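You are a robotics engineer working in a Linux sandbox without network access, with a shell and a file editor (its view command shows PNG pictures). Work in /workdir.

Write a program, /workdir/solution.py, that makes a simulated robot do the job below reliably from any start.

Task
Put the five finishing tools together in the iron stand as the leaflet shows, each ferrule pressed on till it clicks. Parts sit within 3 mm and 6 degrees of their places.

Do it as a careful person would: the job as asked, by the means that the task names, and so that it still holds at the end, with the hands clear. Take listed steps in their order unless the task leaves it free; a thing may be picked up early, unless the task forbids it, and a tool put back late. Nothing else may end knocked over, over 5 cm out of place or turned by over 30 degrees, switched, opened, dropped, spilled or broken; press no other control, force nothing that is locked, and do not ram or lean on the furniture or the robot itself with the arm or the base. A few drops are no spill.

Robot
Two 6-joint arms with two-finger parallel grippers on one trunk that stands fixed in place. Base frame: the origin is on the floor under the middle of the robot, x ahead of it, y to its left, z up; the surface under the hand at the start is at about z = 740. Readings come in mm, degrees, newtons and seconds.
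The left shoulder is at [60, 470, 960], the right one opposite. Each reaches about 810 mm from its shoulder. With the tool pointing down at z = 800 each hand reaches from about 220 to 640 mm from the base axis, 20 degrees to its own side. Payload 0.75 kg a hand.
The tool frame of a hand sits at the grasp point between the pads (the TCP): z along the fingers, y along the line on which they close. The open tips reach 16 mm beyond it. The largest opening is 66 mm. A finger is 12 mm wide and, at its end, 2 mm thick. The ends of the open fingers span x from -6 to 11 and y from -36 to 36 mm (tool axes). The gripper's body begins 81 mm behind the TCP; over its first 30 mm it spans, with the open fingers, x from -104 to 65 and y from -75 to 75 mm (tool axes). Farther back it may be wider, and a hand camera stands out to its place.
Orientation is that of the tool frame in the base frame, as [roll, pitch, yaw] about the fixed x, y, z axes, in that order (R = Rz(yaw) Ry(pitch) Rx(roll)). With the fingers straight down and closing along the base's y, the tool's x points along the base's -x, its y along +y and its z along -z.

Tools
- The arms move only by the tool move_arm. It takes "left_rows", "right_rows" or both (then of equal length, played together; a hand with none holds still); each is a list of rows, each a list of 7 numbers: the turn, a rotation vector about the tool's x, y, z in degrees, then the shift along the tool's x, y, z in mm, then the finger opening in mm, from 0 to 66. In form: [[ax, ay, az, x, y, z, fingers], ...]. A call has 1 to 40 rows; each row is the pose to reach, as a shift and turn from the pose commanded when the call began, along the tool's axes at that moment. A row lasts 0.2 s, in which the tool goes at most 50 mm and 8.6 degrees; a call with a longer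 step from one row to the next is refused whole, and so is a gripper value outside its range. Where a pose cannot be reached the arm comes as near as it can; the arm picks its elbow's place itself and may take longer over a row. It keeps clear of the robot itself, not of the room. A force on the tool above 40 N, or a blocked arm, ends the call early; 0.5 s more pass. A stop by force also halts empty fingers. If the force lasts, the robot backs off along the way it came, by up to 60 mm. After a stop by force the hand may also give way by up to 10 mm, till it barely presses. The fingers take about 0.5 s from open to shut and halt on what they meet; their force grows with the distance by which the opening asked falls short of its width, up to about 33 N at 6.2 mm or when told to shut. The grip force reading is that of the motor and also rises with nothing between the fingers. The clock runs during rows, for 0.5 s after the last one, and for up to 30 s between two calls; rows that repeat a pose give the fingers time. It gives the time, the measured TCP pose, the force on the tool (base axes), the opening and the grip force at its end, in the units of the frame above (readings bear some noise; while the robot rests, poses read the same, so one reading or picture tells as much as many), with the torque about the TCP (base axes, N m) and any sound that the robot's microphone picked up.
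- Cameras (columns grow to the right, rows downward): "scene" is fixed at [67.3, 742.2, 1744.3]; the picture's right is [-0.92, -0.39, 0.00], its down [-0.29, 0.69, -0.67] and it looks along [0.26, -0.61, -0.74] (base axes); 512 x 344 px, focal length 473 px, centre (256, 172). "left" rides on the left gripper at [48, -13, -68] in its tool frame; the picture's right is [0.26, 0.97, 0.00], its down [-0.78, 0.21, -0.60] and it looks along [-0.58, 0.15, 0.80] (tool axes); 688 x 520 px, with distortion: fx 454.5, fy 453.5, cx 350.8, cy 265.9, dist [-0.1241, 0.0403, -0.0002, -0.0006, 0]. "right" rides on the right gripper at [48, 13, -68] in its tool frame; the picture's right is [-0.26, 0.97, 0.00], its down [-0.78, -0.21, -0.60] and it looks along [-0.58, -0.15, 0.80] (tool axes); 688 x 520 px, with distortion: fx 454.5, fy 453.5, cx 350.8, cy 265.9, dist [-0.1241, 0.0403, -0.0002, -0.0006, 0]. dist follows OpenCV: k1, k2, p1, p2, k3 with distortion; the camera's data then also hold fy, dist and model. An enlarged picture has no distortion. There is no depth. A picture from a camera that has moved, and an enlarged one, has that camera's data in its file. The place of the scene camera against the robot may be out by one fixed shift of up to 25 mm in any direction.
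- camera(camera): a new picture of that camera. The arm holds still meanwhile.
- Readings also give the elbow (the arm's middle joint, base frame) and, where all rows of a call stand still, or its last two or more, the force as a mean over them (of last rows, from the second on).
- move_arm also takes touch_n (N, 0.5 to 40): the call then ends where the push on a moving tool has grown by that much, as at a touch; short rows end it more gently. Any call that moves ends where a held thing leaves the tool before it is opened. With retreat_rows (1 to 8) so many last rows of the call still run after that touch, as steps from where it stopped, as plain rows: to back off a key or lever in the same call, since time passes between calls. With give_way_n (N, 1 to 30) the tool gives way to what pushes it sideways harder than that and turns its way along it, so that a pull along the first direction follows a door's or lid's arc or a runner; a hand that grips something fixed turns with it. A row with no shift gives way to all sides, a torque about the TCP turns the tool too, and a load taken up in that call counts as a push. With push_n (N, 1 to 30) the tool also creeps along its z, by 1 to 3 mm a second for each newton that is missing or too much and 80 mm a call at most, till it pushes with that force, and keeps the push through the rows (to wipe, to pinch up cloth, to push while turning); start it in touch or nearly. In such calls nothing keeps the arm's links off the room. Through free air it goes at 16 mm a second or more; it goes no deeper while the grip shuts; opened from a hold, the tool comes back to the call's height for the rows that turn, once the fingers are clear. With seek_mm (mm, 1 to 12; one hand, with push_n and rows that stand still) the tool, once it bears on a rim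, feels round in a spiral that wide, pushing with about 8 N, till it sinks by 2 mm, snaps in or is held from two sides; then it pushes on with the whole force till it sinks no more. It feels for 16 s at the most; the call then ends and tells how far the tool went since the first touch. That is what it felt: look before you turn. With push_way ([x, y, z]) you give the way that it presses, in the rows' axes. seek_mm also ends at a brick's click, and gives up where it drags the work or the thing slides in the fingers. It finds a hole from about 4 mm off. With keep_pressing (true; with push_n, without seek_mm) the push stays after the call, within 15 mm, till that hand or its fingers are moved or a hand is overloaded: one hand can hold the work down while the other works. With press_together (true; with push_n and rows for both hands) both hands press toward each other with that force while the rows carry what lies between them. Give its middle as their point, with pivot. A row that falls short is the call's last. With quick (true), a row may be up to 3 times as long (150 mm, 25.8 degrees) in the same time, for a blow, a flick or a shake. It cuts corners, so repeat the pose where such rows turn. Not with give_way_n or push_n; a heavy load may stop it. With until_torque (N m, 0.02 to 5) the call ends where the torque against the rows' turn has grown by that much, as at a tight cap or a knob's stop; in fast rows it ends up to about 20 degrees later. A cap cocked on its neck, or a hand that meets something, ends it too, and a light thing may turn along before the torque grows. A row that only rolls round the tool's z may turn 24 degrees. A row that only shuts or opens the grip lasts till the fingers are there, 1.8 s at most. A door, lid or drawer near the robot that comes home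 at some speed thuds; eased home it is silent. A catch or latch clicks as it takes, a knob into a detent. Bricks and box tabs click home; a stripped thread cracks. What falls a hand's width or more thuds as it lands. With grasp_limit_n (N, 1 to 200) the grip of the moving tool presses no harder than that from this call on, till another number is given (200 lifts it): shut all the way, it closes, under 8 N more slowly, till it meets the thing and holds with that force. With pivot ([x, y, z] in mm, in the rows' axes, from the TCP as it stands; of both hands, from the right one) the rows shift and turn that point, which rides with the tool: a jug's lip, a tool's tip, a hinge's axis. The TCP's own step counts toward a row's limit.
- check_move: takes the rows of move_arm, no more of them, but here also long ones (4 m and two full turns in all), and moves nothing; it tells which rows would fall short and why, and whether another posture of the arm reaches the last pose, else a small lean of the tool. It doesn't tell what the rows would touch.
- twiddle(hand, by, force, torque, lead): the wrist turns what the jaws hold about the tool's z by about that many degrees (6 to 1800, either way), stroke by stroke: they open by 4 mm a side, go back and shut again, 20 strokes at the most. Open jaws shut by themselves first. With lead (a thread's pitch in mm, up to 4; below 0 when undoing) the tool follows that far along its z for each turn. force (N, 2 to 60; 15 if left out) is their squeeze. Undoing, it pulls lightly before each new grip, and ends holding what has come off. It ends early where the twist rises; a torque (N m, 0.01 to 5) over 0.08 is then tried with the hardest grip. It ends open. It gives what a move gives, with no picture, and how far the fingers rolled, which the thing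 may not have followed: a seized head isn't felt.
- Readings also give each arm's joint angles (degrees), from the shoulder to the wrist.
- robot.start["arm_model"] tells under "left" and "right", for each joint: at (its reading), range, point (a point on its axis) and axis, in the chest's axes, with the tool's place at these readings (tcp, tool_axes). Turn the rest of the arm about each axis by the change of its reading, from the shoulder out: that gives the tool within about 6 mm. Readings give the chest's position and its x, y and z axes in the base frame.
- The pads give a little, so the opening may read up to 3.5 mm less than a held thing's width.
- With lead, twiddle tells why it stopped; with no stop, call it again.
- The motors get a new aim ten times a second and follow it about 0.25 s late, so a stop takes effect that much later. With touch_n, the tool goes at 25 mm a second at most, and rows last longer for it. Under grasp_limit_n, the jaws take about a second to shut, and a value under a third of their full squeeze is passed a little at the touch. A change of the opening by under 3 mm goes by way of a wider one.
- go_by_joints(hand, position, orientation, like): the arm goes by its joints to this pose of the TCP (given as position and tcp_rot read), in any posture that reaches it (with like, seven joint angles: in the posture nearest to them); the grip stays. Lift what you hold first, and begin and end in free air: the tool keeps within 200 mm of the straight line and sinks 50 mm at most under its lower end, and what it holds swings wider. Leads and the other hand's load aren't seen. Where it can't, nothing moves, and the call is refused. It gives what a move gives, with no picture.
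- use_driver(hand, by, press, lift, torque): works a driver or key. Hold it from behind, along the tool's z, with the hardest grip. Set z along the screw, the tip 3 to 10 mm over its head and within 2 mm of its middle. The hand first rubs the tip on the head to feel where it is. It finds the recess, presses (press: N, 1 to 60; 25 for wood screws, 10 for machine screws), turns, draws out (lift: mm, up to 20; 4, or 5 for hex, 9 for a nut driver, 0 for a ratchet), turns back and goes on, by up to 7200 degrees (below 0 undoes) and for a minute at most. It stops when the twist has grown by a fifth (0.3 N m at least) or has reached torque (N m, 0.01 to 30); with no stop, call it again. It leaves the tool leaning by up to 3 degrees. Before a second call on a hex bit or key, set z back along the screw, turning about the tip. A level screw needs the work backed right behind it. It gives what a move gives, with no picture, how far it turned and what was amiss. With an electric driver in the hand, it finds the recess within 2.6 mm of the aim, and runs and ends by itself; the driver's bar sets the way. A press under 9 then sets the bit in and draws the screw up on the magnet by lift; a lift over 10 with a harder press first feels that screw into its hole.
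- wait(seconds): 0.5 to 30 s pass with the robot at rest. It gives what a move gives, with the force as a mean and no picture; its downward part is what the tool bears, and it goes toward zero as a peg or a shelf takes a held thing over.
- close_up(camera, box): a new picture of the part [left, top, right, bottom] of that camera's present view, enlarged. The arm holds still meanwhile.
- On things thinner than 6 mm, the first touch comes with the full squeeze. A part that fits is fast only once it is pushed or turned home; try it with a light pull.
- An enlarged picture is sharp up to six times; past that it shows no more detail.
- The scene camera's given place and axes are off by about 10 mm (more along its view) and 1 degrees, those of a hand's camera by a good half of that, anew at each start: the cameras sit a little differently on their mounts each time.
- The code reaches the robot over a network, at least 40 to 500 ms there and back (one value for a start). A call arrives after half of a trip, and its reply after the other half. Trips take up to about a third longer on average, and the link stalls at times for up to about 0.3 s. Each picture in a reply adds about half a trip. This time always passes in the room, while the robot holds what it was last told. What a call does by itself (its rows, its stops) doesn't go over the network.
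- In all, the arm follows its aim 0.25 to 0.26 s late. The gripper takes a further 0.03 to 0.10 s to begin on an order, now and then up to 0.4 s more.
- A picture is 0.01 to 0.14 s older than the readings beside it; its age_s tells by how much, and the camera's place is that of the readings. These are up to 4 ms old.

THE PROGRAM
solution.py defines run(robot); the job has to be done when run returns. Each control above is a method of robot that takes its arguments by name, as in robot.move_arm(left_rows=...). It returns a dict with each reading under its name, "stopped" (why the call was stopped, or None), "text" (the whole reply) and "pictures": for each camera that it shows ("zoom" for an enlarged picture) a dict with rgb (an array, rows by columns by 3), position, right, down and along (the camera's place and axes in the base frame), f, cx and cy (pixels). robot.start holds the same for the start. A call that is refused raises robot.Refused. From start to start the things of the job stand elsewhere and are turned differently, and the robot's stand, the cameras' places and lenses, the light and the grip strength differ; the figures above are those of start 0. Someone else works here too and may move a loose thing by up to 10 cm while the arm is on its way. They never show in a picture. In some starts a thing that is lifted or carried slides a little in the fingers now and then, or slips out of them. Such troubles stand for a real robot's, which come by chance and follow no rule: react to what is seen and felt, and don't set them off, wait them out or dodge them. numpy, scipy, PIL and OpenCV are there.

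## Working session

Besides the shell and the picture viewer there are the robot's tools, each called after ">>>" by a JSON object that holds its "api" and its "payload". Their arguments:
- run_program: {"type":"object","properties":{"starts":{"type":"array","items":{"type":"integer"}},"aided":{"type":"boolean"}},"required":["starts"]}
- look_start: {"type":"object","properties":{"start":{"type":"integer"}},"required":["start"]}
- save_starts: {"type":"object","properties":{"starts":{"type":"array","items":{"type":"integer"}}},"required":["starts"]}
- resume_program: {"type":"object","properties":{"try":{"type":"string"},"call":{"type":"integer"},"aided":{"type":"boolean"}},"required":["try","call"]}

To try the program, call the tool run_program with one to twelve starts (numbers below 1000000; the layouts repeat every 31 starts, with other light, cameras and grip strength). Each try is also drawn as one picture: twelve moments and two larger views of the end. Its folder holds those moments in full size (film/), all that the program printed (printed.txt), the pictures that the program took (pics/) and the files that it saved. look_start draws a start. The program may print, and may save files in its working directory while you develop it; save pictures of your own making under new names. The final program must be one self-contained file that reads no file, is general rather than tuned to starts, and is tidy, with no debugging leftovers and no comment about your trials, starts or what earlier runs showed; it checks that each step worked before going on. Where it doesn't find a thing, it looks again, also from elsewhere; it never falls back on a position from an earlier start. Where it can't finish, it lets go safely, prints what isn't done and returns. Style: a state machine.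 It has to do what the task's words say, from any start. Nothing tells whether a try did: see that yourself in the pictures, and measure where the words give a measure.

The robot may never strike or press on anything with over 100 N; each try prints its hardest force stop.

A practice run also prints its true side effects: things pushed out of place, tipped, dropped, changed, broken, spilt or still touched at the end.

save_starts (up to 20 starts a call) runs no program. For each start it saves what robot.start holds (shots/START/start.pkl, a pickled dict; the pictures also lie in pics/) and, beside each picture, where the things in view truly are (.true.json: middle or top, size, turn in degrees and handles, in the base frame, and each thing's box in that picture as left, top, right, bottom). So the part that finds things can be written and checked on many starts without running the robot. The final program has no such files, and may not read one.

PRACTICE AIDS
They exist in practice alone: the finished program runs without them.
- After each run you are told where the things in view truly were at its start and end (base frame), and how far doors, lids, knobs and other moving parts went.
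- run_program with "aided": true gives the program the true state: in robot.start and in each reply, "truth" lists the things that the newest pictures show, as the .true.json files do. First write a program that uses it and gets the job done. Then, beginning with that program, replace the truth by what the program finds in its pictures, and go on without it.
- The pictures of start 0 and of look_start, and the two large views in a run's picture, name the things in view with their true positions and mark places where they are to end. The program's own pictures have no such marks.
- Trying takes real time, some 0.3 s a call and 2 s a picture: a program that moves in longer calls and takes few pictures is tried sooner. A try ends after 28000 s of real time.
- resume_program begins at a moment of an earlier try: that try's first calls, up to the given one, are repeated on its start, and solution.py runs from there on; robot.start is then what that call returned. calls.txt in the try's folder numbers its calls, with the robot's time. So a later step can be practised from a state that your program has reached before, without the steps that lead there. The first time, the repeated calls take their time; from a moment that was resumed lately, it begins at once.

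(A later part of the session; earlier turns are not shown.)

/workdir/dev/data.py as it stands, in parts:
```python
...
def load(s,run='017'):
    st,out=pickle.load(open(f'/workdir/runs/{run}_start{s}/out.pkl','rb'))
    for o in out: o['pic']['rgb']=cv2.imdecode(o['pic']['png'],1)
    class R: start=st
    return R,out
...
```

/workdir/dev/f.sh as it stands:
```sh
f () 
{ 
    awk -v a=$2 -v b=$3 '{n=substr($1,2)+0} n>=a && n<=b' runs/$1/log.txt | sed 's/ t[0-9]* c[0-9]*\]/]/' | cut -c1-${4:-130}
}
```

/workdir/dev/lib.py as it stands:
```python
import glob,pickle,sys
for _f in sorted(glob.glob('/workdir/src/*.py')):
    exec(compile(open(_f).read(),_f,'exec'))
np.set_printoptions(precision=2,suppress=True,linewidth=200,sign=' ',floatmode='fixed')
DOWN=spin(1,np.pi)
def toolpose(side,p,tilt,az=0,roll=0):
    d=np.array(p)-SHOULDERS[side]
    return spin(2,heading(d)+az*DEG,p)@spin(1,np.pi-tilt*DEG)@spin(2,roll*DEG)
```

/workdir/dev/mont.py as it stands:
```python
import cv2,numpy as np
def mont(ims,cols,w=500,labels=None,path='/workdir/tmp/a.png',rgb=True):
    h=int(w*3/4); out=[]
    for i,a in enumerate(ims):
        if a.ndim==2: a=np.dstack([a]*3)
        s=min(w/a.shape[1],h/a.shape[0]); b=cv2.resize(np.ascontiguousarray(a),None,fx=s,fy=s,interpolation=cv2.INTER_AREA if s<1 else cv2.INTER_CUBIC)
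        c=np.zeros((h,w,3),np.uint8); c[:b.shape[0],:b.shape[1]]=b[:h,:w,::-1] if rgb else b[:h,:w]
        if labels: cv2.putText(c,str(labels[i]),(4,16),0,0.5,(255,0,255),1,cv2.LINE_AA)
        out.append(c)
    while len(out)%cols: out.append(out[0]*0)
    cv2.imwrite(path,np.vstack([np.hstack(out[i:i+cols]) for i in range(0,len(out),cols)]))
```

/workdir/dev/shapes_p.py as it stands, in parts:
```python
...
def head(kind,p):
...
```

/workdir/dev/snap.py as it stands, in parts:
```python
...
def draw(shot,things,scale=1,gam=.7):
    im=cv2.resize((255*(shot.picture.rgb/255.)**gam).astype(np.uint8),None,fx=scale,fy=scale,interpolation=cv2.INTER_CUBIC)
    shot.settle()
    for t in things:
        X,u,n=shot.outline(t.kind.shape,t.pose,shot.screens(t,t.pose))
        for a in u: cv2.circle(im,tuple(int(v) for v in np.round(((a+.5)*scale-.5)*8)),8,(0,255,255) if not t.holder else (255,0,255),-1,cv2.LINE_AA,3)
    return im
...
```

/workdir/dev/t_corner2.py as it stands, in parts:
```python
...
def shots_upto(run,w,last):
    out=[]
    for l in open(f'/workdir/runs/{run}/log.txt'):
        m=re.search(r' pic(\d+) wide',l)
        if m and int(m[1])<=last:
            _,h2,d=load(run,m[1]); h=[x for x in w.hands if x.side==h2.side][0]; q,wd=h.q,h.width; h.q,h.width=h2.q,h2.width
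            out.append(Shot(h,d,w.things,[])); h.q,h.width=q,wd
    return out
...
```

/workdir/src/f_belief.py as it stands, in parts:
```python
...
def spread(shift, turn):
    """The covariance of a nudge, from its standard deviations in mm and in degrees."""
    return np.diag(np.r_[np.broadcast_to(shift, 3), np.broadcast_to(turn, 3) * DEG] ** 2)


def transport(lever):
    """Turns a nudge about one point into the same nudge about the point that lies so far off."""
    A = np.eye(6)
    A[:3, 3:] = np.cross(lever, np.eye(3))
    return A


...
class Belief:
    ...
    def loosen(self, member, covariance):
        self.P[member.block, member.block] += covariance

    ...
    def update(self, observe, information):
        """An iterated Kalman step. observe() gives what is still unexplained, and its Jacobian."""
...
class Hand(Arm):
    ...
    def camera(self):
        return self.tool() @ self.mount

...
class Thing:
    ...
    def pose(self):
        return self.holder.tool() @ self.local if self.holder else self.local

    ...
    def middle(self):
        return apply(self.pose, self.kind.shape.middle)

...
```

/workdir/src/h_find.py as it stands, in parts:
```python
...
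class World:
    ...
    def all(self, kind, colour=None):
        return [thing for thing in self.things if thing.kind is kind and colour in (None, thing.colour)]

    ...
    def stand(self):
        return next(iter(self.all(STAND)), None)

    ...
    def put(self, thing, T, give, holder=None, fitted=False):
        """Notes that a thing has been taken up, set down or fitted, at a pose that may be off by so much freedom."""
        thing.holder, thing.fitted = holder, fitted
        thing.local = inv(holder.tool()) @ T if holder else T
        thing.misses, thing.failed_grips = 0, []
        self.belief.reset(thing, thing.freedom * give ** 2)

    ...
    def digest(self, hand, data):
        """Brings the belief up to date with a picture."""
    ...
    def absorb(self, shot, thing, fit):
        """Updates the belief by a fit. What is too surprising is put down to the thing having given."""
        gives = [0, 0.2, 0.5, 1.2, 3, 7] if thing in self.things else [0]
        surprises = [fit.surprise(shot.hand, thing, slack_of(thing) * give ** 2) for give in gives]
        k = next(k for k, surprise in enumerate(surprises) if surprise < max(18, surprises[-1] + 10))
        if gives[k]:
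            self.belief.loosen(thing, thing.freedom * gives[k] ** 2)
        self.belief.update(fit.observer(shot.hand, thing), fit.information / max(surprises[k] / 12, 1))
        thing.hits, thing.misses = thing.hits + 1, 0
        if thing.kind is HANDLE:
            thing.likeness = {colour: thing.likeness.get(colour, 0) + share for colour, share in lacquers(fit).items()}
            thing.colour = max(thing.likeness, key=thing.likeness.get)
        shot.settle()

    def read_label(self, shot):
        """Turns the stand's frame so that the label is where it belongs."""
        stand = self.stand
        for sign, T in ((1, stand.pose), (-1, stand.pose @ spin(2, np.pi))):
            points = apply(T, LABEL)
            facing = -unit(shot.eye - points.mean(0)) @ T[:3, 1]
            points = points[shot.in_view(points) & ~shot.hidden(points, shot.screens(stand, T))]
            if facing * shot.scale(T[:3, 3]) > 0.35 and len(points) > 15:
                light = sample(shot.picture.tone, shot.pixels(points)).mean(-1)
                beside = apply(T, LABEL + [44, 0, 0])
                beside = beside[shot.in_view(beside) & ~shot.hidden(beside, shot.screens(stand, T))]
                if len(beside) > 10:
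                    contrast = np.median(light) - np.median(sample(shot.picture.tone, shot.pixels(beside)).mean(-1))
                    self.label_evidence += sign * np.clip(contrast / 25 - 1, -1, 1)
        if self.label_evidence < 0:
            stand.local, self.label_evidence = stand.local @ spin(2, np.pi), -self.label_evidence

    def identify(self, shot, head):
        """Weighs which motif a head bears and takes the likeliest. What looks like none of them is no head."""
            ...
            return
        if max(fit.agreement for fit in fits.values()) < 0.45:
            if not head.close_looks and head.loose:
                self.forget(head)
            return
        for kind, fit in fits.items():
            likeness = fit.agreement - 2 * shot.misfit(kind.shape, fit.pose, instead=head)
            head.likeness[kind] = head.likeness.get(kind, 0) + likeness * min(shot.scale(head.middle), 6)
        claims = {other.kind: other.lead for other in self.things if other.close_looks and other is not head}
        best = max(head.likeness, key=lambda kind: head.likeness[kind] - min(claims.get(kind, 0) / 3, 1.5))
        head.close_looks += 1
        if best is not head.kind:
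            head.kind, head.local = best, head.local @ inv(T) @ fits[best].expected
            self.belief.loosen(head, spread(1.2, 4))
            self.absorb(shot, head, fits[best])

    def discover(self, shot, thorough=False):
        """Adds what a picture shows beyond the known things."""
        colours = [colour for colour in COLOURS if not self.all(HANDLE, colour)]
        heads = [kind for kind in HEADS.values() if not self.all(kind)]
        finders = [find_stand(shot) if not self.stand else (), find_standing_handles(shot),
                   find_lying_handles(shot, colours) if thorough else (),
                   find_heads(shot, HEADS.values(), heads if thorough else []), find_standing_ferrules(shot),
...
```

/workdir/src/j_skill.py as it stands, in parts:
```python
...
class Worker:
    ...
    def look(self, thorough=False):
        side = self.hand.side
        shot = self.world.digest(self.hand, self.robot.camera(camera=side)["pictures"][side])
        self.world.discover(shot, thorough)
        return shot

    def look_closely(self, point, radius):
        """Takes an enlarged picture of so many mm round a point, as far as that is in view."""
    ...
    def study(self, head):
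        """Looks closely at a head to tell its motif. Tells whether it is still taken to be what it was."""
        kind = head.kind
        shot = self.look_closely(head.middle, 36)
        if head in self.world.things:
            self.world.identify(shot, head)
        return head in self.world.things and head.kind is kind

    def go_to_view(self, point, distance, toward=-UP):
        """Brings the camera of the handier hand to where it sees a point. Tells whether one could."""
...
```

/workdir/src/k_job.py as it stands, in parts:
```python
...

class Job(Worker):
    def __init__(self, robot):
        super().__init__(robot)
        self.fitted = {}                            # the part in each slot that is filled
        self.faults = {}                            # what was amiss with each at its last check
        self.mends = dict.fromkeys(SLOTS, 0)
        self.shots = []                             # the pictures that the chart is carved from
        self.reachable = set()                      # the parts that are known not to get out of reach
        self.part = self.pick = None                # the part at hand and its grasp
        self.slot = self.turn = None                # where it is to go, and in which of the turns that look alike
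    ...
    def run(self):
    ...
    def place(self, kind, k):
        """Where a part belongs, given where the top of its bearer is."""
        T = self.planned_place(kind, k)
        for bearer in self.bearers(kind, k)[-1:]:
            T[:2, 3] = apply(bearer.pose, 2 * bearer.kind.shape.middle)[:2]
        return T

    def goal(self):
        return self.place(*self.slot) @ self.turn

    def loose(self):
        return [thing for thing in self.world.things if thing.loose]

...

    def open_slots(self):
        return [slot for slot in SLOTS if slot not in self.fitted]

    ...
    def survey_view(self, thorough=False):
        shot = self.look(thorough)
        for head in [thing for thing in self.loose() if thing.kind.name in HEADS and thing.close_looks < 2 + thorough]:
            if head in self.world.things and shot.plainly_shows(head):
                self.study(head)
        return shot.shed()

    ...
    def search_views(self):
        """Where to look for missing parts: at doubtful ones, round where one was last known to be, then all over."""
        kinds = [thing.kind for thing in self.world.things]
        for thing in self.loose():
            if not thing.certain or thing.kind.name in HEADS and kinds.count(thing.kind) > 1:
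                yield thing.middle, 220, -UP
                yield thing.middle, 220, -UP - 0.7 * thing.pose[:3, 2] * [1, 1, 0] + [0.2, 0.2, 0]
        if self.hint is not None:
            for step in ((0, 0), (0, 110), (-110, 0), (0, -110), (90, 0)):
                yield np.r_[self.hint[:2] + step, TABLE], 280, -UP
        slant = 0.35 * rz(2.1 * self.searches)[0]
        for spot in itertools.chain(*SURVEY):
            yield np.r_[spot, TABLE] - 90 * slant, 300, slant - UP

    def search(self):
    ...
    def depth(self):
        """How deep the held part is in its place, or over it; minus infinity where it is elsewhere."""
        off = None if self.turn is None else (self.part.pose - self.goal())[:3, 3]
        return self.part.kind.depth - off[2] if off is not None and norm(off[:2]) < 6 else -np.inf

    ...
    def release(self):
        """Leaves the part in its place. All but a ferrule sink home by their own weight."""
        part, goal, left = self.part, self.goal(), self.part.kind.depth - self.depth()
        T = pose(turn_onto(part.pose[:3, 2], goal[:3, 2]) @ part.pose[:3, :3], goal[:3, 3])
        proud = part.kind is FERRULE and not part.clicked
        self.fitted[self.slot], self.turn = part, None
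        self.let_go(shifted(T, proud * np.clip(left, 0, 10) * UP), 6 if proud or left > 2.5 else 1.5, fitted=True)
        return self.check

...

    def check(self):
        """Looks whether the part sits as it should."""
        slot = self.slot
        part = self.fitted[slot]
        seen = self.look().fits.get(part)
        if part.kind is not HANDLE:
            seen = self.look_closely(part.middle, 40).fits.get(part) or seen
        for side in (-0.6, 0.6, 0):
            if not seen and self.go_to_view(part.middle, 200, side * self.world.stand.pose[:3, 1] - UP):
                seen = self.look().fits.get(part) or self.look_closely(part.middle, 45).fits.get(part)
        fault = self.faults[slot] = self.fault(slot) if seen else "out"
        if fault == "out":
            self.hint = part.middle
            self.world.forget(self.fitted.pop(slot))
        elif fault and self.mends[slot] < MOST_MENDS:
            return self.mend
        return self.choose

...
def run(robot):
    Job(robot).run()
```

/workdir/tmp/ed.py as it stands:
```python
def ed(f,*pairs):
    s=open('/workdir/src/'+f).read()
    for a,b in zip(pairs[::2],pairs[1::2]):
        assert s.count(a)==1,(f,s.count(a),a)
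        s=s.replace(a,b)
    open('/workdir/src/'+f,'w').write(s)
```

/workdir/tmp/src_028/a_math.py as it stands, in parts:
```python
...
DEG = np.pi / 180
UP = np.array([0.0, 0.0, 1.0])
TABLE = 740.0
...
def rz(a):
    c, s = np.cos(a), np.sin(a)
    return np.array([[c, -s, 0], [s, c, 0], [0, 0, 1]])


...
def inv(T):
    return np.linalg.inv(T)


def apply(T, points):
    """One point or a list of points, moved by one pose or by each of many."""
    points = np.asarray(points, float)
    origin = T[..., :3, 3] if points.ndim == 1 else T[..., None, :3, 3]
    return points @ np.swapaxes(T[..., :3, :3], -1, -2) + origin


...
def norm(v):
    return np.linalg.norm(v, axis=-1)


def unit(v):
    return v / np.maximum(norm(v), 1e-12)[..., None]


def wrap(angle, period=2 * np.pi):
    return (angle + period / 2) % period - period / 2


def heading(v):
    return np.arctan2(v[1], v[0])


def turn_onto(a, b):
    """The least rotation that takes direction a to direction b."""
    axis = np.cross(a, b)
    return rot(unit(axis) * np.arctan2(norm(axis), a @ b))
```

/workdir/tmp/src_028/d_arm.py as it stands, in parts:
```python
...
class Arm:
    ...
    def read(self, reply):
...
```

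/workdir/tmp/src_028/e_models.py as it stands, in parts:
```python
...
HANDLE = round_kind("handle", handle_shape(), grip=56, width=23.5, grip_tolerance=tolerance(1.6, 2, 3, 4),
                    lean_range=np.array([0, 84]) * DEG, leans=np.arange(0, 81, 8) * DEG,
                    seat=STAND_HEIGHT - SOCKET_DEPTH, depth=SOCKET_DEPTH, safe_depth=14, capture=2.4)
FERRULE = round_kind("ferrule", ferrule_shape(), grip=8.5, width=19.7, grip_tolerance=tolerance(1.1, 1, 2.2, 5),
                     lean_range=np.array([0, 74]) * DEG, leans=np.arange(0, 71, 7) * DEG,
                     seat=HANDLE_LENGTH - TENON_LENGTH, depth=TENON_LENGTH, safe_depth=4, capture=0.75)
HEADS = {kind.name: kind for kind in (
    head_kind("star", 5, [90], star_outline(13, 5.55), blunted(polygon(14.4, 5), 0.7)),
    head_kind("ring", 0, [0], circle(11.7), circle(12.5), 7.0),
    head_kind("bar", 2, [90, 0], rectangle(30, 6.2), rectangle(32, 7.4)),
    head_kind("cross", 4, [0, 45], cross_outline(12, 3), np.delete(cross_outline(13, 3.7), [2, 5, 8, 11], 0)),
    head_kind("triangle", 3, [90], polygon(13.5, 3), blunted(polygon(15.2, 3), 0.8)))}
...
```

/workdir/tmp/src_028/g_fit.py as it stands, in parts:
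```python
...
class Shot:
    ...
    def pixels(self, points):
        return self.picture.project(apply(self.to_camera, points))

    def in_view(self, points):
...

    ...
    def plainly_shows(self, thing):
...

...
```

```bash
cd /workdir; . dev/f.sh; f 029_start132 596 680 170 | head -50
```

```text
[596]  pic165 zoom r red^:0.72/1.2 yell^:0.89/1.3 ring^:0.68/0.4 ferr^:0.93/0.1 ferr^:0.87/0.1 ferr^:0.96/0.0
[596]   fault the yellow tool's ring None [ 0.5  0.8 -0.0] tilt 0.1
[596] CHOOSE 
[596] PICK bar[ 593.9 -227.3  746.1] right cost 6.0 w13 lean 87 cant 0 slot
[599]  pic166 wide r bar:0.81/0.1
[600]  pic167 zoom r bar:0.71/0.1
[600]   ident bar [ 593.9 -227.3  746.2] 4 | 9.6 8.4 16.1 7.0 9.8
[603]  pic168 wide r bar:0.74/0.0
[605]   steer 0.6 1 [ 0.6 -0.3  0.3 -0.6 -0.0  0.4]
[607]   width 10.4
[608] STOPPED stopped in row 4 (right hand): the held thing left the tool; the commanded pose is now the measured one
[610] MISHAP pick_up the move was stopped
[610] RECOVER 
[610]   forget bar [ 592.6 -224.2  754.8]
[616]  pic169 wide r 
[616] CHOOSE 
[616] SEARCH ["the red tool's star", "the green tool's bar"]
[619]  pic170 wide r stan:0.79/0.1 blue^:0.60/1.3 whit^:0.58/0.0 gree^:0.64/0.4 tria:0.83/0.3 tria:0.69/0.7 ferr^:0.90/0.0 ferr^:0.92/0.1 ferr^:0.95/0.1
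[621]  pic171 wide r stan:0.83/0.1 blue^:0.70/0.8 red^:0.72/1.4 yell^:0.76/2.3 whit^:0.64/0.0 gree^:0.77/0.2 tria:0.66/0.2 ring^:0.64/0.1 ferr^:0.61/0.1 ferr^:0.85/0.1 fe
[623]  pic172 wide r stan:0.88/0.0 blue^:0.85/0.0 whit^:0.59/1.8 tria:0.68/0.0 tria:0.78/3.0 cros:0.77/0.1
[625]  pic173 wide r stan:0.99/0.0 tria:0.69/0.1 cros:0.64/0.0
[627]  pic174 wide r stan:0.74/0.1 blue^:0.74/1.0 ferr^:0.71/0.0 ferr^:0.65/0.1 ferr^:0.64/0.0
[629]  pic175 wide r stan:0.87/0.0 blue^:0.68/0.2 gree^:0.74/0.1 ferr^:0.82/0.0 ferr^:0.92/0.0
[631]  pic176 wide r tria:0.77/0.0
[633]  pic177 wide r 
[635]  pic178 wide r 
[638]  pic179 wide l stan:0.62/0.0 red^:0.81/0.6 whit^:0.66/1.7 tria:0.68/0.0 tria:0.51/0.3 cros:0.76/0.0 ring^:0.71/0.2 ferr^:0.92/0.1 ferr^:0.79/0.0 ferr^:0.94/0.0 ferr
[640]  pic180 wide l stan:0.85/0.0 red^:0.66/0.2 tria:0.65/0.0 cros:0.68/0.0 ferr^:0.91/0.0 ferr^:0.64/0.1
[642]  pic181 wide l stan:0.72/0.0 red^:0.60/0.3 yell^:0.88/2.1 tria:0.80/0.0 tria:0.60/0.5 cros:0.73/0.0 ring^:0.76/0.1 ferr^:0.85/0.0 ferr^:0.63/0.0 ferr^:0.80/0.1 ferr
[644]  pic182 wide l stan:0.84/0.0
[644]   new bar [505.8 446.8 762.6] tilt 30
[645]   forget bar [510.9 446.8 761.8]
[645]  pic183 zoom l bar:x1
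[647]  pic184 wide l stan:0.71/0.0
[649]  pic185 wide l 
[651]  pic186 wide l tria:0.69/0.0 cros:0.61/0.0
[653]  pic187 wide l stan:0.80/0.0 cros:0.75/0.0
[655]  pic188 wide l stan:0.78/0.0 blue^:0.64/0.1 red^:0.83/0.3 whit^:0.73/0.4 tria:0.64/0.0 tria:0.66/0.8 cros:0.76/0.0 ring^:0.71/0.0 ferr^:0.90/0.0 ferr^:0.84/0.0 ferr
[655]   new bar [ 529.8 -142.6  757.6] tilt 50
[657]  pic189 wide l stan:0.79/0.0 tria:0.54/1.0 cros:0.79/0.0
[659]  pic190 wide l tria:0.60/0.1 cros:0.79/0.0
[661]   forget bar [ 537.7 -148.5  757.7]
[661]  pic191 wide l stan:0.66/0.0 blue^:0.80/0.2 whit^:0.55/0.4 tria:0.85/0.0 tria:0.58/0.4 ferr^:0.93/0.0 ferr^:0.88/0.1 bar:x1
[661]   new bar [ 603.1 -221.0  746.5] tilt 90
[664]  pic192 wide r stan:0.56/0.0 bar:0.82/0.6
[665]  pic193 zoom r bar:0.69/1.5
[665]   ident bar [ 597.1 -220.4  746.7] 1 | 3.0 2.5 4.1 1.2 2.8
[667]  pic194 wide r stan:0.62/0.3 blue^:0.66/0.2 gree^:0.66/0.1 tria:0.79/0.0 bar:0.72/0.4 ferr^:0.92/0.0 ferr^:0.91/0.0
[668]  pic195 zoom r bar:0.68/0.4
[668]   ident bar [ 597.2 -220.7  746.1] 2 | 5.1 4.1 8.2 3.4 4.9
```

```bash
cd /workdir; grep -n "ident\|new \|forget" runs/029_start132/log.txt | grep -i "star\|tria" | cut -c1-110 | head -50; OMP_NUM_THREADS=1 python dev/snap.py 029_start131 125 127 128 129 130 131
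```

```text
16:[9 t21 c10]   new triangle [419.9 -60.6 750.4] tilt 88
20:[11 t21 c12]   ident triangle [425.8 -60.5 751.0] 1 | 1.7 1.3 1.2 1.8 4.5
36:[27 t57 c24]   ident triangle [418.9 -71.4 749.0] 2 | 5.5 4.9 4.0 5.2 9.3
48:[41 t89 c33]   ident triangle [414.1 -70.7 749.6] 3 | 6.9 5.7 5.0 6.3 13.9
52:[43 t89 c34]   ident star [ 311.2 -193.8  743.4] 1 | 2.1 1.7 1.8 2.1 2.9
58:[49 t107 c46]   ident star [ 310.9 -193.9  743.5] 2 | 4.8 3.3 2.9 4.0 5.3
66:[62 t154 c77]   ident triangle [ 310.2 -193.0  748.6] 3 | 6.9 5.1 4.6 6.1 8.5
91:[95 t256 c122]   new triangle [559.3 368.8 765.4] tilt 180
92:[96 t256 c127]   forget triangle [557.4 367.6 765.4]
549:[761 t1408 c399]   new star [560.2 366.2 753.5] tilt 90
553:[770 t1433 c406]   forget star [578.4 382.0 750.1]
```

View /workdir/tmp/a.png

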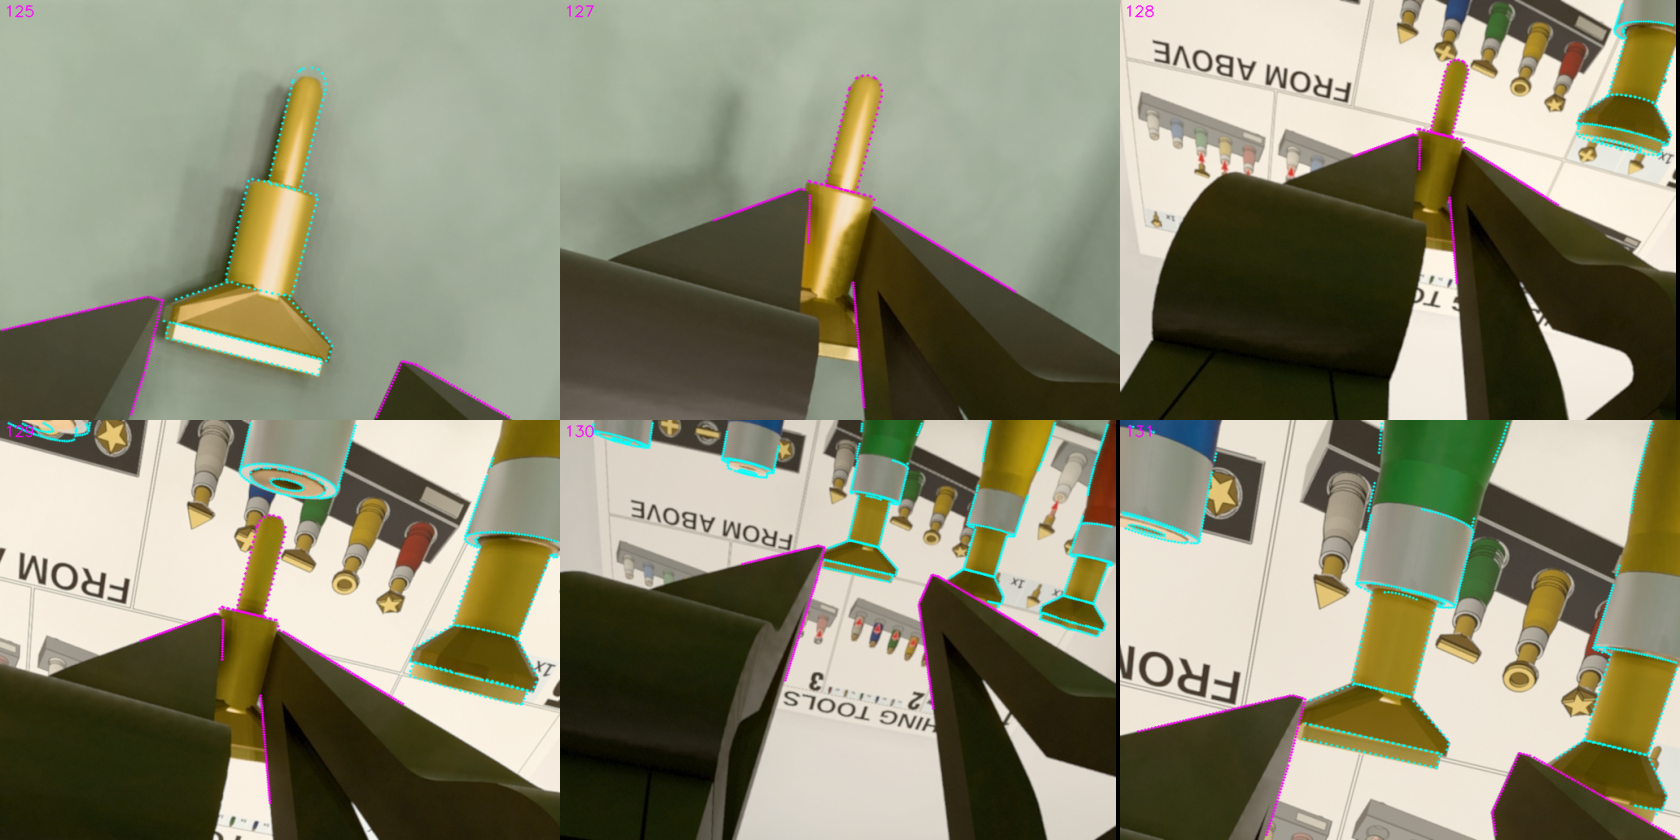

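```bash
cd /workdir; sed -n '49,68p' runs/029_start132/log.txt | cut -c1-150; grep -n "new .*\[ *3[01][0-9]\.. -1[89]" runs/029_start132/log.txt
```

```text
[42 t89 c33]  pic23 zoom l blue:0.81/0.1 cros:0.79/0.1
[42 t89 c34]   ident cross [271.9 -28.2 748.4] 3 | 7.2 7.2 1.3 13.8 1.8
[43 t89 c34]  pic24 zoom l red:0.83/0.0 ring:0.61/1.0
[43 t89 c34]   ident star [ 311.2 -193.8  743.4] 1 | 2.1 1.7 1.8 2.1 2.9
[45 t97 c35]  pic25 wide l stan:0.79/0.0 blue:0.83/0.0 yell:0.75/0.0 whit:0.76/0.0 tria:0.71/0.0 cros:0.69/0.0 ferr:0.71/0.0 ferr:0.77/0.0 ferr:0.73/0
[47 t107 c43]  pic26 wide l stan:0.76/0.0 blue:0.82/0.0 red:0.75/0.0 yell:0.74/0.0 whit:0.81/0.1 tria:0.70/0.1 star:0.66/0.6 cros:0.73/0.1 ring:0.68/0
[48 t107 c45]  pic27 zoom l stan:0.77/0.0 ring:0.74/0.1
[48 t107 c46]   ident ring [569.5 -16.7 747.1] 3 | 10.9 13.4 6.1 10.6 8.9
[49 t107 c46]  pic28 zoom l blue:0.96/0.0 red:0.81/0.0 tria:0.60/0.2 star:0.56/0.4
[49 t107 c46]   ident star [ 310.9 -193.9  743.5] 2 | 4.8 3.3 2.9 4.0 5.3
[51 t114 c47]  pic29 wide l stan:0.83/0.0 yell:0.67/0.0 whit:0.71/0.0 gree:0.89/0.1 ring:0.63/0.0 ferr:0.74/0.0 ferr:0.68/0.0 ferr:0.65/0.0 ferr:0.65/
[53 t124 c55]  pic30 wide l stan:0.85/0.0 yell:0.77/0.0 whit:0.61/0.0 ferr:0.71/0.0 ferr:0.72/0.1 ferr:0.61/0.1 ferr:0.62/0.0
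[55 t136 c64]  pic31 wide l yell:0.68/0.0 whit:0.59/0.0 cros:0.52/0.1 ferr:0.75/0.0 ferr:0.72/0.0 ferr:0.67/0.0 ferr:0.68/0.0
[57 t143 c69]  pic32 wide l blue:0.87/0.1 tria:0.60/0.2 cros:0.61/0.0 ferr:0.83/0.1 ferr:0.77/0.0 ferr:0.75/0.0 ferr:0.74/0.0
[59 t150 c73]  pic33 wide l stan:0.86/0.0 blue:0.94/0.0 whit:0.74/0.1 tria:0.66/1.3 cros:0.78/0.0 ferr:0.75/0.0 ferr:0.73/0.0 ferr:0.69/0.0
[61 t154 c74]  pic34 wide l stan:0.79/0.0 blue:0.85/0.0 red:0.79/0.0 whit:0.72/0.0 tria:0.68/0.3 star:0.73/0.6 cros:0.74/0.0 ferr:0.78/0.0
[62 t154 c76]  pic35 zoom l red:0.83/0.0 star:0.50/0.2
[62 t154 c77]   ident triangle [ 310.2 -193.0  748.6] 3 | 6.9 5.1 4.6 6.1 8.5
[64 t160 c77]  pic36 wide l stan:0.85/0.0 blue:0.90/0.0 red:0.84/0.0 tria:0.66/2.4 cros:0.79/0.0
[66 t163 c78]  pic37 wide l red:0.86/0.0 tria:0.58/0.4 cros:0.79/0.0
46:[40 t89 c31]   new ring [ 314.3 -195.1  748.0] tilt 77
```

```bash
cd /workdir; OMP_NUM_THREADS=1 python dev/snap.py 029_start132 24 28 35 172
```

```text
(no output)
```

View /workdir/tmp/a.png

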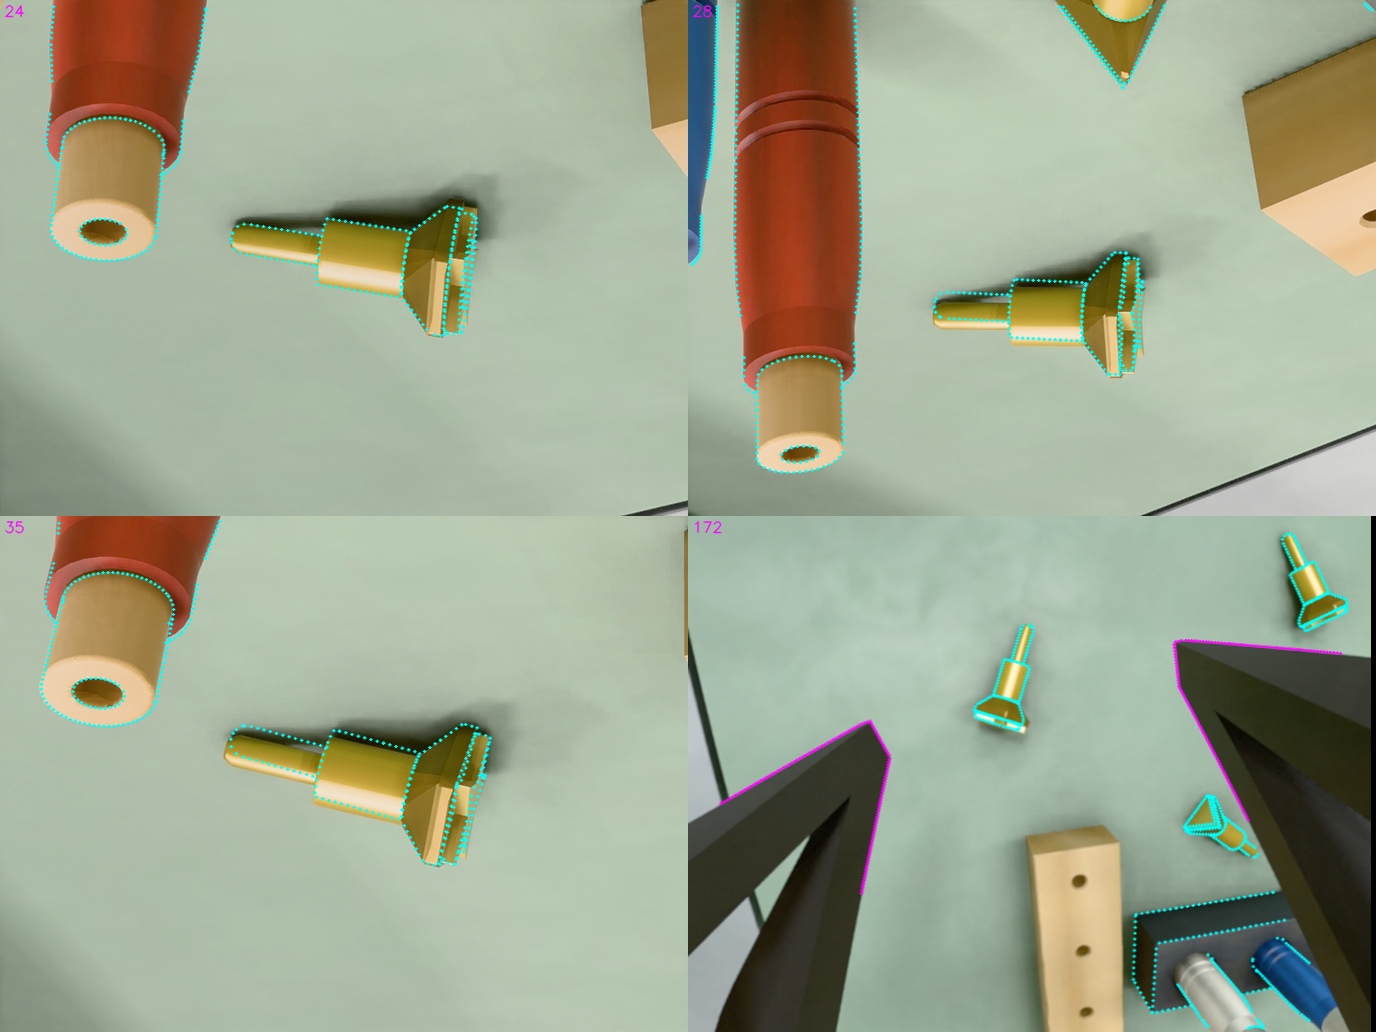

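```bash
cd /workdir; cp -r src tmp/src_029; cat > tmp/e1.py <<'EOF'
import sys; sys.path.insert(0,'tmp')
from ed import ed
ed('h_find.py',
'''        claims = {other.kind: other.lead for other in self.things if other.close_looks and other is not head}
        best = max(head.likeness, key=lambda kind: head.likeness[kind] - min(claims.get(kind, 0) / 3, 1.5))
        head.close_looks += 1
        if best is not head.kind:
            head.kind, head.local = best, head.local @ inv(T) @ fits[best].expected
            self.belief.loosen(head, spread(1.2, 4))
            self.absorb(shot, head, fits[best])
''','''        head.close_looks += 1
        best = max(fits, key=lambda kind: head.likeness[kind] - min(self.claim(kind, head), 1.2 * head.close_looks))
        tracked = shot.fits[head].agreement if shot.fits.get(head) else 0.45
        if best is not head.kind or fits[best].agreement > tracked + 0.03:
            head.kind, head.local = best, head.local @ inv(T) @ fits[best].expected
            self.belief.loosen(head, spread((1.2, 1.2, 0.4), 4))
            self.absorb(shot, head, fits[best])

    def claim(self, kind, head):
        """How much it speaks against a motif for a head that another one seems to bear it."""
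        return max((other.lead / 2 for other in self.all(kind) if other.close_looks and other is not head), default=0)
''',
'''        thing.hits, thing.misses = thing.hits + 1, 0
''','''        thing.hits, thing.misses = thing.hits + 1, 0
        if thing.loose:
            self.keep_on_table(thing)
''',
'''    def read_label(self, shot):
''','''    def keep_on_table(self, part):
        """No part reaches into the table."""
        corners = part.kind.shape.corners
        for _ in range(2):
            lowest = corners[(corners @ part.pose[2, :3]).argmin()]
            sunk = lambda: TABLE - apply(part.pose, lowest)[2:]
            rows = lambda: transport(part.pose[:3, :3] @ lowest)[2:3] @ part.rows(self.belief)
            if sunk() > 1:
                self.belief.update(lambda: (sunk(), rows()), np.eye(1) / 0.6 ** 2)

    def read_label(self, shot):
''')
ed('k_job.py',
'''        for head in [thing for thing in self.loose() if thing.kind.name in HEADS and thing.close_looks < 2 + thorough]:
            if head in self.world.things and shot.plainly_shows(head):
                self.study(head)
''','''        for head in [thing for thing in self.loose() if thing.kind.name in HEADS]:
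            wanted = head.close_looks < 2 + thorough or thorough and self.doubtful(head)
            if wanted and head in self.world.things and shot.plainly_shows(head):
                self.study(head)
''',
'''        kinds = [thing.kind for thing in self.world.things]
        for thing in self.loose():
            if not thing.certain or thing.kind.name in HEADS and kinds.count(thing.kind) > 1:
''','''        for thing in self.loose():
            if self.doubtful(thing):
''',
'''    def open_slots(self):
''','''    def doubtful(self, part):
        return not part.certain or part.kind.name in HEADS and len(self.world.all(part.kind)) > 1

    def open_slots(self):
''',
'''    def check(self):
        """Looks whether the part sits as it should."""
        slot = self.slot
        part = self.fitted[slot]
        seen = self.look().fits.get(part)
        if part.kind is not HANDLE:
            seen = self.look_closely(part.middle, 40).fits.get(part) or seen
        for side in (-0.6, 0.6, 0):
            if not seen and self.go_to_view(part.middle, 200, side * self.world.stand.pose[:3, 1] - UP):
                seen = self.look().fits.get(part) or self.look_closely(part.middle, 45).fits.get(part)
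        fault = self.faults[slot] = self.fault(slot) if seen else "out"
        if fault == "out":
''','''    def inspect(self, slot):
        """Looks at a fitted part from where the hand is, and tells its fault."""
        part = self.fitted[slot]
        seen = self.look().fits.get(part)
        if part.kind is not HANDLE or not seen:
            seen = self.look_closely(part.middle, 40).fits.get(part) or seen
        return self.fault(slot) if seen else "out"

    def check(self):
        """Looks whether the part sits as it should. What is in doubt from close by is judged anew from above."""
        slot = self.slot
        part, fault = self.fitted[slot], self.inspect(slot)
        sidelong = part.kind.fold and unit(self.hand.camera()[:3, 3] - part.middle)[2] < 0.35
        for side in (-0.6, 0.6, 0):
            toward = side * self.world.stand.pose[:3, 1] - UP
            if (sidelong or fault == "out") and self.go_to_view(part.middle, 200, toward):
                self.world.put(part, upright(part.pose, (*self.place(*slot)[:2, 3], part.pose[2, 3])), 3, fitted=True)
                fault, sidelong = self.inspect(slot), False
        self.faults[slot] = fault
        if fault == "out":
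''',
'''        part, goal, left = self.part, self.goal(), self.part.kind.depth - self.depth()
        T = pose(turn_onto(part.pose[:3, 2], goal[:3, 2]) @ part.pose[:3, :3], goal[:3, 3])
''','''        part, left = self.part, self.part.kind.depth - self.depth()
        T = upright(part.pose, self.goal()[:3, 3])
''',
'''class Job(Worker):
''','''def upright(T, origin):
    return pose(turn_onto(T[:3, 2], UP) @ T[:3, :3], origin)


class Job(Worker):
''')
EOF
python tmp/e1.py; python build.py dev; awk 'length>120 {print FILENAME": "FNR}' src/*.py; cat dev/lib.py; python - <<'EOF'
import pickle
L=pickle.load(open('/workdir/dev/layouts.pkl','rb')); print(type(L), L[8] if not isinstance(L,dict) else list(L.items())[8])
EOF
```

```text
import glob,pickle,sys
for _f in sorted(glob.glob('/workdir/src/*.py')):
    exec(compile(open(_f).read(),_f,'exec'))
np.set_printoptions(precision=2,suppress=True,linewidth=200,sign=' ',floatmode='fixed')
DOWN=spin(1,np.pi)
def toolpose(side,p,tilt,az=0,roll=0):
    d=np.array(p)-SHOULDERS[side]
    return spin(2,heading(d)+az*DEG,p)@spin(1,np.pi-tilt*DEG)@spin(2,roll*DEG)
<class 'dict'> (8, [{'name': 'iron tool stand', 'centre': [487.0, -7.0, 757.0], 'size': [250.0, 48.0, 34.0], 'yaw': -92.0, 'tilt': 0, 'foot_top_z': [740.0, 774.0], 'box': [354, 98, 671, 222]}, {'name': 'red handle', 'centre': [352.0, -44.0, 785.0], 'size': [24.0, 24.0, 90.0], 'yaw': 115.0, 'tilt': 0, 'foot_top_z': [740.0, 830.0], 'box': [419, -14, 468, 37]}, {'name': 'star head', 'centre': [313.0, -191.0, 749.0], 'size': [27.0, 26.0, 51.0], 'yaw': 66.0, 'tilt': 79, 'foot_top_z': [731.0, 767.0], 'box': [204, -13, 242, 41]}, {'name': 'yellow handle', 'centre': [520.0, 196.0, 785.0], 'size': [24.0, 24.0, 90.0], 'yaw': -77.0, 'tilt': 0, 'foot_top_z': [740.0, 830.0]}, {'name': 'ring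 head', 'centre': [570.0, -19.0, 748.0], 'size': [25.0, 25.0, 51.0], 'yaw': -5.0, 'tilt': 78, 'foot_top_z': [728.0, 768.0], 'box': [466, 227, 520, 254]}, {'name': 'green handle', 'centre': [607.0, 334.0, 785.0], 'size': [24.0, 24.0, 90.0], 'yaw': 21.0, 'tilt': 0, 'foot_top_z': [740.0, 830.0]}, {'name': 'bar head', 'centre': [593.0, -229.0, 746.0], 'size': [32.0, 13.0, 51.0], 'yaw': 62.0, 'tilt': 90, 'foot_top_z': [740.0, 753.0], 'box': [280, 270, 310, 308]}, {'name': 'blue handle', 'centre': [361.0, 12.0, 785.0], 'size': [24.0, 24.0, 90.0], 'yaw': 83.0, 'tilt': 0, 'foot_top_z': [740.0, 830.0], 'box': [497, -11, 568, 33]}, {'name': 'cross head', 'centre': [272.0, -29.0, 748.0], 'size': [26.0, 26.0, 51.0], 'yaw': 111.0, 'tilt': 77, 'foot_top_z': [730.0, 767.0]}, {'name': 'white handle', 'centre': [419.0, 144.0, 785.0], 'size': [24.0, 24.0, 90.0], 'yaw': 136.0, 'tilt': 0, 'foot_top_z': [740.0, 830.0], 'box': [672, 20, 710, 69]}, {'name': 'triangle head', 'centre': [414.0, -72.0, 750.0], 'size': [26.0, 23.0, 51.0], 'yaw': -40.0, 'tilt': 87, 'foot_top_z': [737.0, 763.0], 'box': [377, 63, 442, 109]}, {'name': 'ferrule', 'centre': [425.0, 263.0, 747.0], 'size': [20.0, 19.0, 14.0], 'yaw': -98.0, 'tilt': 0, 'foot_top_z': [740.0, 753.0]}, {'name': 'ferrule', 'centre': [284.0, 174.0, 747.0], 'size': [20.0, 19.0, 14.0], 'yaw': 18.0, 'tilt': 0, 'foot_top_z': [740.0, 753.0]}, {'name': 'ferrule', 'centre': [316.0, 128.0, 747.0], 'size': [20.0, 19.0, 14.0], 'yaw': -67.0, 'tilt': 0, 'foot_top_z': [740.0, 753.0]}, {'name': 'ferrule', 'centre': [406.0, -241.0, 747.0], 'size': [20.0, 19.0, 14.0], 'yaw': -47.0, 'tilt': 0, 'foot_top_z': [740.0, 753.0], 'box': [202, 117, 229, 145]}, {'name': 'ferrule', 'centre': [368.0, 114.0, 747.0], 'size': [20.0, 19.0, 14.0], 'yaw': 35.0, 'tilt': 0, 'foot_top_z':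 [740.0, 753.0]}])
```

```bash
cd /workdir; sed -i "s#glob.glob('/workdir/src/\*.py')#glob.glob(__import__('os').environ.get('SRC','/workdir/src')+'/*.py')#" dev/lib.py; cat > dev/t_replay.py <<'EOF'
import sys,re,time
sys.path.insert(0,'/workdir/dev')
from snap import *
cv2.setNumThreads(1)
LAY=pickle.load(open('/workdir/dev/layouts.pkl','rb'))
def replay(run):
    lines=open(f'/workdir/runs/{run}/log.txt').read().split('\n'); pics=[]; thorough=False
    for l in lines:
        if ' PICK ' in l or ' SHOVE ' in l: break
        if ' SEARCH ' in l: thorough=True
        m=re.search(r' pic(\d+) (wide|zoom)',l)
        if m: pics.append([int(m[1]),m[2],thorough])
    w,_,_=load(run,1)
    for n,kind,th in pics:
        _,h,d=load(run,n); hand=next(x for x in w.hands if x.side==h.side); hand.q,hand.width=h.q,h.width
        sh=w.digest(hand,d)
        if kind=='wide': w.discover(sh,th)
        else:
            heads=[t for t in w.things if t.kind.name in HEADS and sh.in_view(t.middle)]
            if heads: w.identify(sh,min(heads,key=lambda t:norm(sh.pixels(t.middle)-sh.picture.size/2)))
    truth=LAY[int(run.split('start')[1])%31]; pairs=[]
    for t in truth:
        if 'handle' in t['name'] or t['name']=='ferrule':
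            c=[x for x in w.things if x.kind in(HANDLE,FERRULE) and norm(x.middle[:2]-t['centre'][:2])<15]
            if c: pairs.append((c[0].middle[:2],t['centre'][:2]))
    A,B=np.array(pairs).transpose(1,0,2); a,b=A-A.mean(0),B-B.mean(0); ang=np.arctan2((a[:,0]*b[:,1]-a[:,1]*b[:,0]).sum(),(a*b).sum())
    M=pose(rz(ang),(*B.mean(0),0))@pose(None,(*-A.mean(0),0)); out=[]
    for t in truth:
        if t['name'].endswith(' head'):
            k=t['name'].split()[0]; c=sorted([x for x in w.things if x.kind.name in HEADS],key=lambda x:norm(apply(M,x.middle)-t['centre']))[0]
            e=apply(M,c.middle)-t['centre']; T=M@c.pose
            if norm(e)>25: out.append(f'{k}:MISSING'); continue
            tilt=np.arccos(T[2,2])/DEG-t['tilt']; az=wrap(heading(T[:3,2])-(t['yaw']-90)*DEG)/DEG
            roll=min(abs(wrap(heading(T[2,:2])-heading(r[2,:2]),2*np.pi/c.kind.fold)) for r in c.kind.rests[:-1])/DEG if c.kind.fold else 0
            out.append(f'{k}:{"ok" if c.kind.name==k else "WRONG-"+c.kind.name} {norm(e[:2]):.1f} {e[2]:.1f} {tilt:.0f} {az:.0f} {roll:.0f}')
    print(run,'|',' | '.join(out),flush=True)
for r in sys.argv[1:]: replay(r)
EOF
export OMP_NUM_THREADS=1; time (python dev/t_replay.py 029_start132 029_start131 029_start125 > tmp/r_new.txt 2>&1 & SRC=/workdir/tmp/src_029 python dev/t_replay.py 029_start132 029_start131 029_start125 > tmp/r_old.txt 2>&1; wait); cat tmp/r_old.txt tmp/r_new.txt
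```

```text
029_start132 | star:ok 0.4 -2.0 -1 0 0 | ring:ok 0.7 -0.6 -0 -2 0 | bar:ok 1.4 0.0 -0 0 0 | cross:ok 0.8 0.2 -0 0 0 | triangle:ok 0.7 -0.1 0 1 2
029_start131 | star:ok 0.6 -0.0 0 0 1 | ring:ok 1.0 -0.5 0 -1 0 | bar:ok 1.4 -1.0 -1 0 0 | cross:ok 1.0 0.7 0 0 10 | triangle:ok 2.0 0.9 1 1 0
029_start125 | star:ok 1.0 -0.6 -0 0 1 | ring:ok 0.4 -0.1 -0 -3 0 | bar:ok 1.8 1.6 -0 -95 5 | cross:ok 0.2 -0.0 -0 0 0 | triangle:ok 0.7 0.1 -1 0 0
029_start132 | star:ok 1.2 -0.7 -1 0 1 | ring:ok 0.7 -0.5 -0 -2 0 | bar:ok 1.4 0.1 -0 0 0 | cross:ok 0.8 0.2 -0 0 0 | triangle:ok 0.7 -0.1 -0 1 2
029_start131 | star:ok 0.8 0.1 0 0 1 | ring:ok 1.0 -0.3 -0 -1 0 | bar:ok 1.5 -0.7 -1 0 0 | cross:ok 1.0 0.3 0 0 0 | triangle:ok 2.1 0.8 1 1 0
029_start125 | star:ok 0.9 -0.7 0 0 0 | ring:ok 0.4 -0.1 -0 -3 0 | bar:ok 1.9 1.8 -0 -96 5 | cross:ok 0.1 0.0 -0 0 0 | triangle:ok 0.7 0.4 -0 0 0
real	4m24.907s
user	8m33.687s
sys	0m4.909s
```

```bash
cd /workdir; cat > tmp/t_id.py <<'EOF'
import sys
sys.path.insert(0,'/workdir/dev')
from snap import *
ims=[];names=[]
for a in sys.argv[1:]:
    run,n=a.split(':'); w,h,d=load(run,n); sh=w.digest(h,d)
    t=min([t for t in w.things if t.kind.name in HEADS and sh.in_view(t.middle)],key=lambda t:norm(sh.pixels(t.middle)-sh.picture.size/2))
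    f=sh.fits.get(t); s=lambda:f'{t.name} {t.middle} tilt {np.arccos(t.pose[2,2])/DEG:.0f} roll {heading(t.pose[2,:2])/DEG:.0f}'
    print(a,s(),f and round(f.agreement,2)); w.identify(sh,t); print('   ->',s(),np.array(list(t.likeness.values())))
    ims.append(draw(sh,[t])); names.append(a)
mont(ims,3,500,names)
EOF
OMP_NUM_THREADS=1 python tmp/t_id.py 029_start131:125 029_start132:24 029_start132:35; grep -n "bar" runs/029_start131/log.txt | grep "ident\|new" | head; . dev/f.sh; f 029_start125 145 175 150; f 029_start135 480 505 150
```

```text
029_start131:125 bar [ 292.51 -139.40  749.09] tilt 101 roll 83 0.63
   -> bar [ 292.19 -139.29  746.58] tilt 92 roll 91 [ 5.82  6.55  9.08  6.64  7.00]
029_start132:24 ring [ 313.23 -189.72  747.78] tilt 80 roll 178 0.61
   -> triangle [ 313.75 -187.58  752.47] tilt 80 roll 96 [ 2.06  1.69  1.81  2.05  3.29]
029_start132:35 star [ 312.84 -190.38  745.72] tilt 78 roll 159 0.5
   -> star [ 312.84 -190.38  745.72] tilt 78 roll 159 [ 6.79  5.03  5.23  6.11  8.47]
36:[28 t70 c24]   new bar [ 290.0 -134.4  746.5] tilt 90
59:[46 t103 c37]   ident bar [ 291.3 -136.3  749.0] 1 | 3.5 2.9 4.3 3.4 3.2
404:[529 t920 c157]   ident bar [ 292.3 -139.4  748.8] 2 | 7.2 6.5 9.1 6.7 7.0
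410:[538 t933 c158]   ident bar [ 293.1 -139.7  781.3] 2 | 7.2 6.5 9.1 6.7 7.0
487:[661 t1364 c378]   new bar [500.0 432.0 762.6] tilt 30
490:[663 t1373 c385]   new bar [483.7 356.9 762.6] tilt 30
544:[760 t1753 c595]   new bar [507.5 309.4 758.7] tilt 130
[148]   steer 0.6 3 [-0.1  0.6 -0.1  0.9  0.9 -0.1]
[150]   width 11.4
[152] WEIGH_UP 
[153]  pic70 zoom r bar*:x1
[153]   ident bar [ 571.4 -143.8  794.8] 3 | -0.6 -2.0 8.7 1.7 -1.4
[154]  pic71 wide r bar*:0.56/3.9
[154]   turn cost inf lean 34f cant -2 pinch at [ 3.0  2.1 26.7]
[154] RELAY 
[154]   turn cost inf lean 34f cant -2 pinch at [ 3.0  2.1 26.7]
[154]   set down [ 290.0 -170.4  742.1]
[157]  pic72 wide r bar*:0.47/7.8 star:0.77/0.0 ferr:0.78/0.0
[157] MISHAP set_down the held part has shifted
[157] RECOVER 
[158] WEIGH_UP 
[159]  pic73 zoom r red:0.83/0.0 bar*:0.55/1.4 star:0.79/0.0 ferr:0.79/0.0
[159]   ident bar [ 287.0 -202.9  776.4] 4 | -6.3 -6.7 11.5 -2.3 -9.4
[159]   turn cost inf lean 26f cant -0 pinch at [ 0.5  0.1 26.2]
[159] RELAY 
[159]   turn cost inf lean 26f cant -0 pinch at [ 0.5  0.1 26.2]
[159]   set down [245.6  49.9 742.1]
[162]  pic74 wide r bar*:0.56/1.0 cros:0.83/0.1
[166]   press 4.7 went 3.6 [-0.2 -1.1  0.4  0.7  1.1  0.4] F [ 2.2  2.4 -1.3]
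[167]   press 1.6 went 0.1 [-0.2 -1.0  0.5  0.8  1.0  0.4] F [-0.1 -0.5 -0.5]
[173]  pic75 wide r cros:0.72/0.1
[173] CHOOSE 
[173] PICK red handle[451.9  20.6 785.1] right cost 0.0 w24 lean 17 cant 0 slot
[482]   steer 0.9 1 [-0.3 -0.9 -0.3  0.2  0.1  0.2]
[484]   width 11.8
[486] WEIGH_UP 
[487]  pic119 zoom l star*:0.72/1.0
[487]   ident star [276.1 -73.4 781.3] 5 | 21.3 10.3 1.6 10.5 7.1
[487]   turn cost 1.7 lean 65f cant -1 pinch at [ 0.2  0.1 29.1]
[487] FIT the red tool's star
[489]  pic120 wide l stan:0.61/0.5 red^:0.80/0.3 tria:0.81/0.1 star*:0.72/1.2 ring:0.79/0.0 ferr^:0.92/0.1
[489] MISHAP fit the held part has shifted
[489] RECOVER 
[491] WEIGH_UP 
[492]  pic121 zoom l red^:0.85/0.1 star*:0.70/0.4 ferr^:0.95/0.1
[492]   ident star [613.4 236.8 921.0] 6 | 25.2 11.5 1.3 11.6 5.5
[492]   turn cost 1.6 lean 65f cant -0 pinch at [ 0.1  0.7 29.3]
[492] FIT the red tool's star
[494]  pic122 wide l stan:0.61/2.0 red^:0.83/0.0 tria:0.79/0.1 star*:0.68/0.4 ring:0.81/0.0 ferr^:0.93/0.0
[497]  pic123 zoom l red^:0.90/0.0 star*:0.67/0.4 ferr^:0.90/0.0
[498]   steer 0.4 1 [ 0.2  0.0 -0.4  0.5 -0.2 -0.3]
[499]   dip [-1.5  0.1 -6.8]
[499] SEAT depth 6.8
[500]   press 5.0 went 8.1 [ 2.4  0.9 -5.1  0.3 -0.8  0.2] F [-8.9  2.7  5.4]
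[501]   press 5.0 went 6.1 [ 1.8  0.8  1.0  0.5 -0.5  0.0] F [-8.4  2.4  4.8]
[502]   press 2.5 went 0.5 [-0.6  1.0  1.5  0.7  0.1 -0.1] F [-6.1  2.1  5.4]
[503] RELEASE depth 21.4
```

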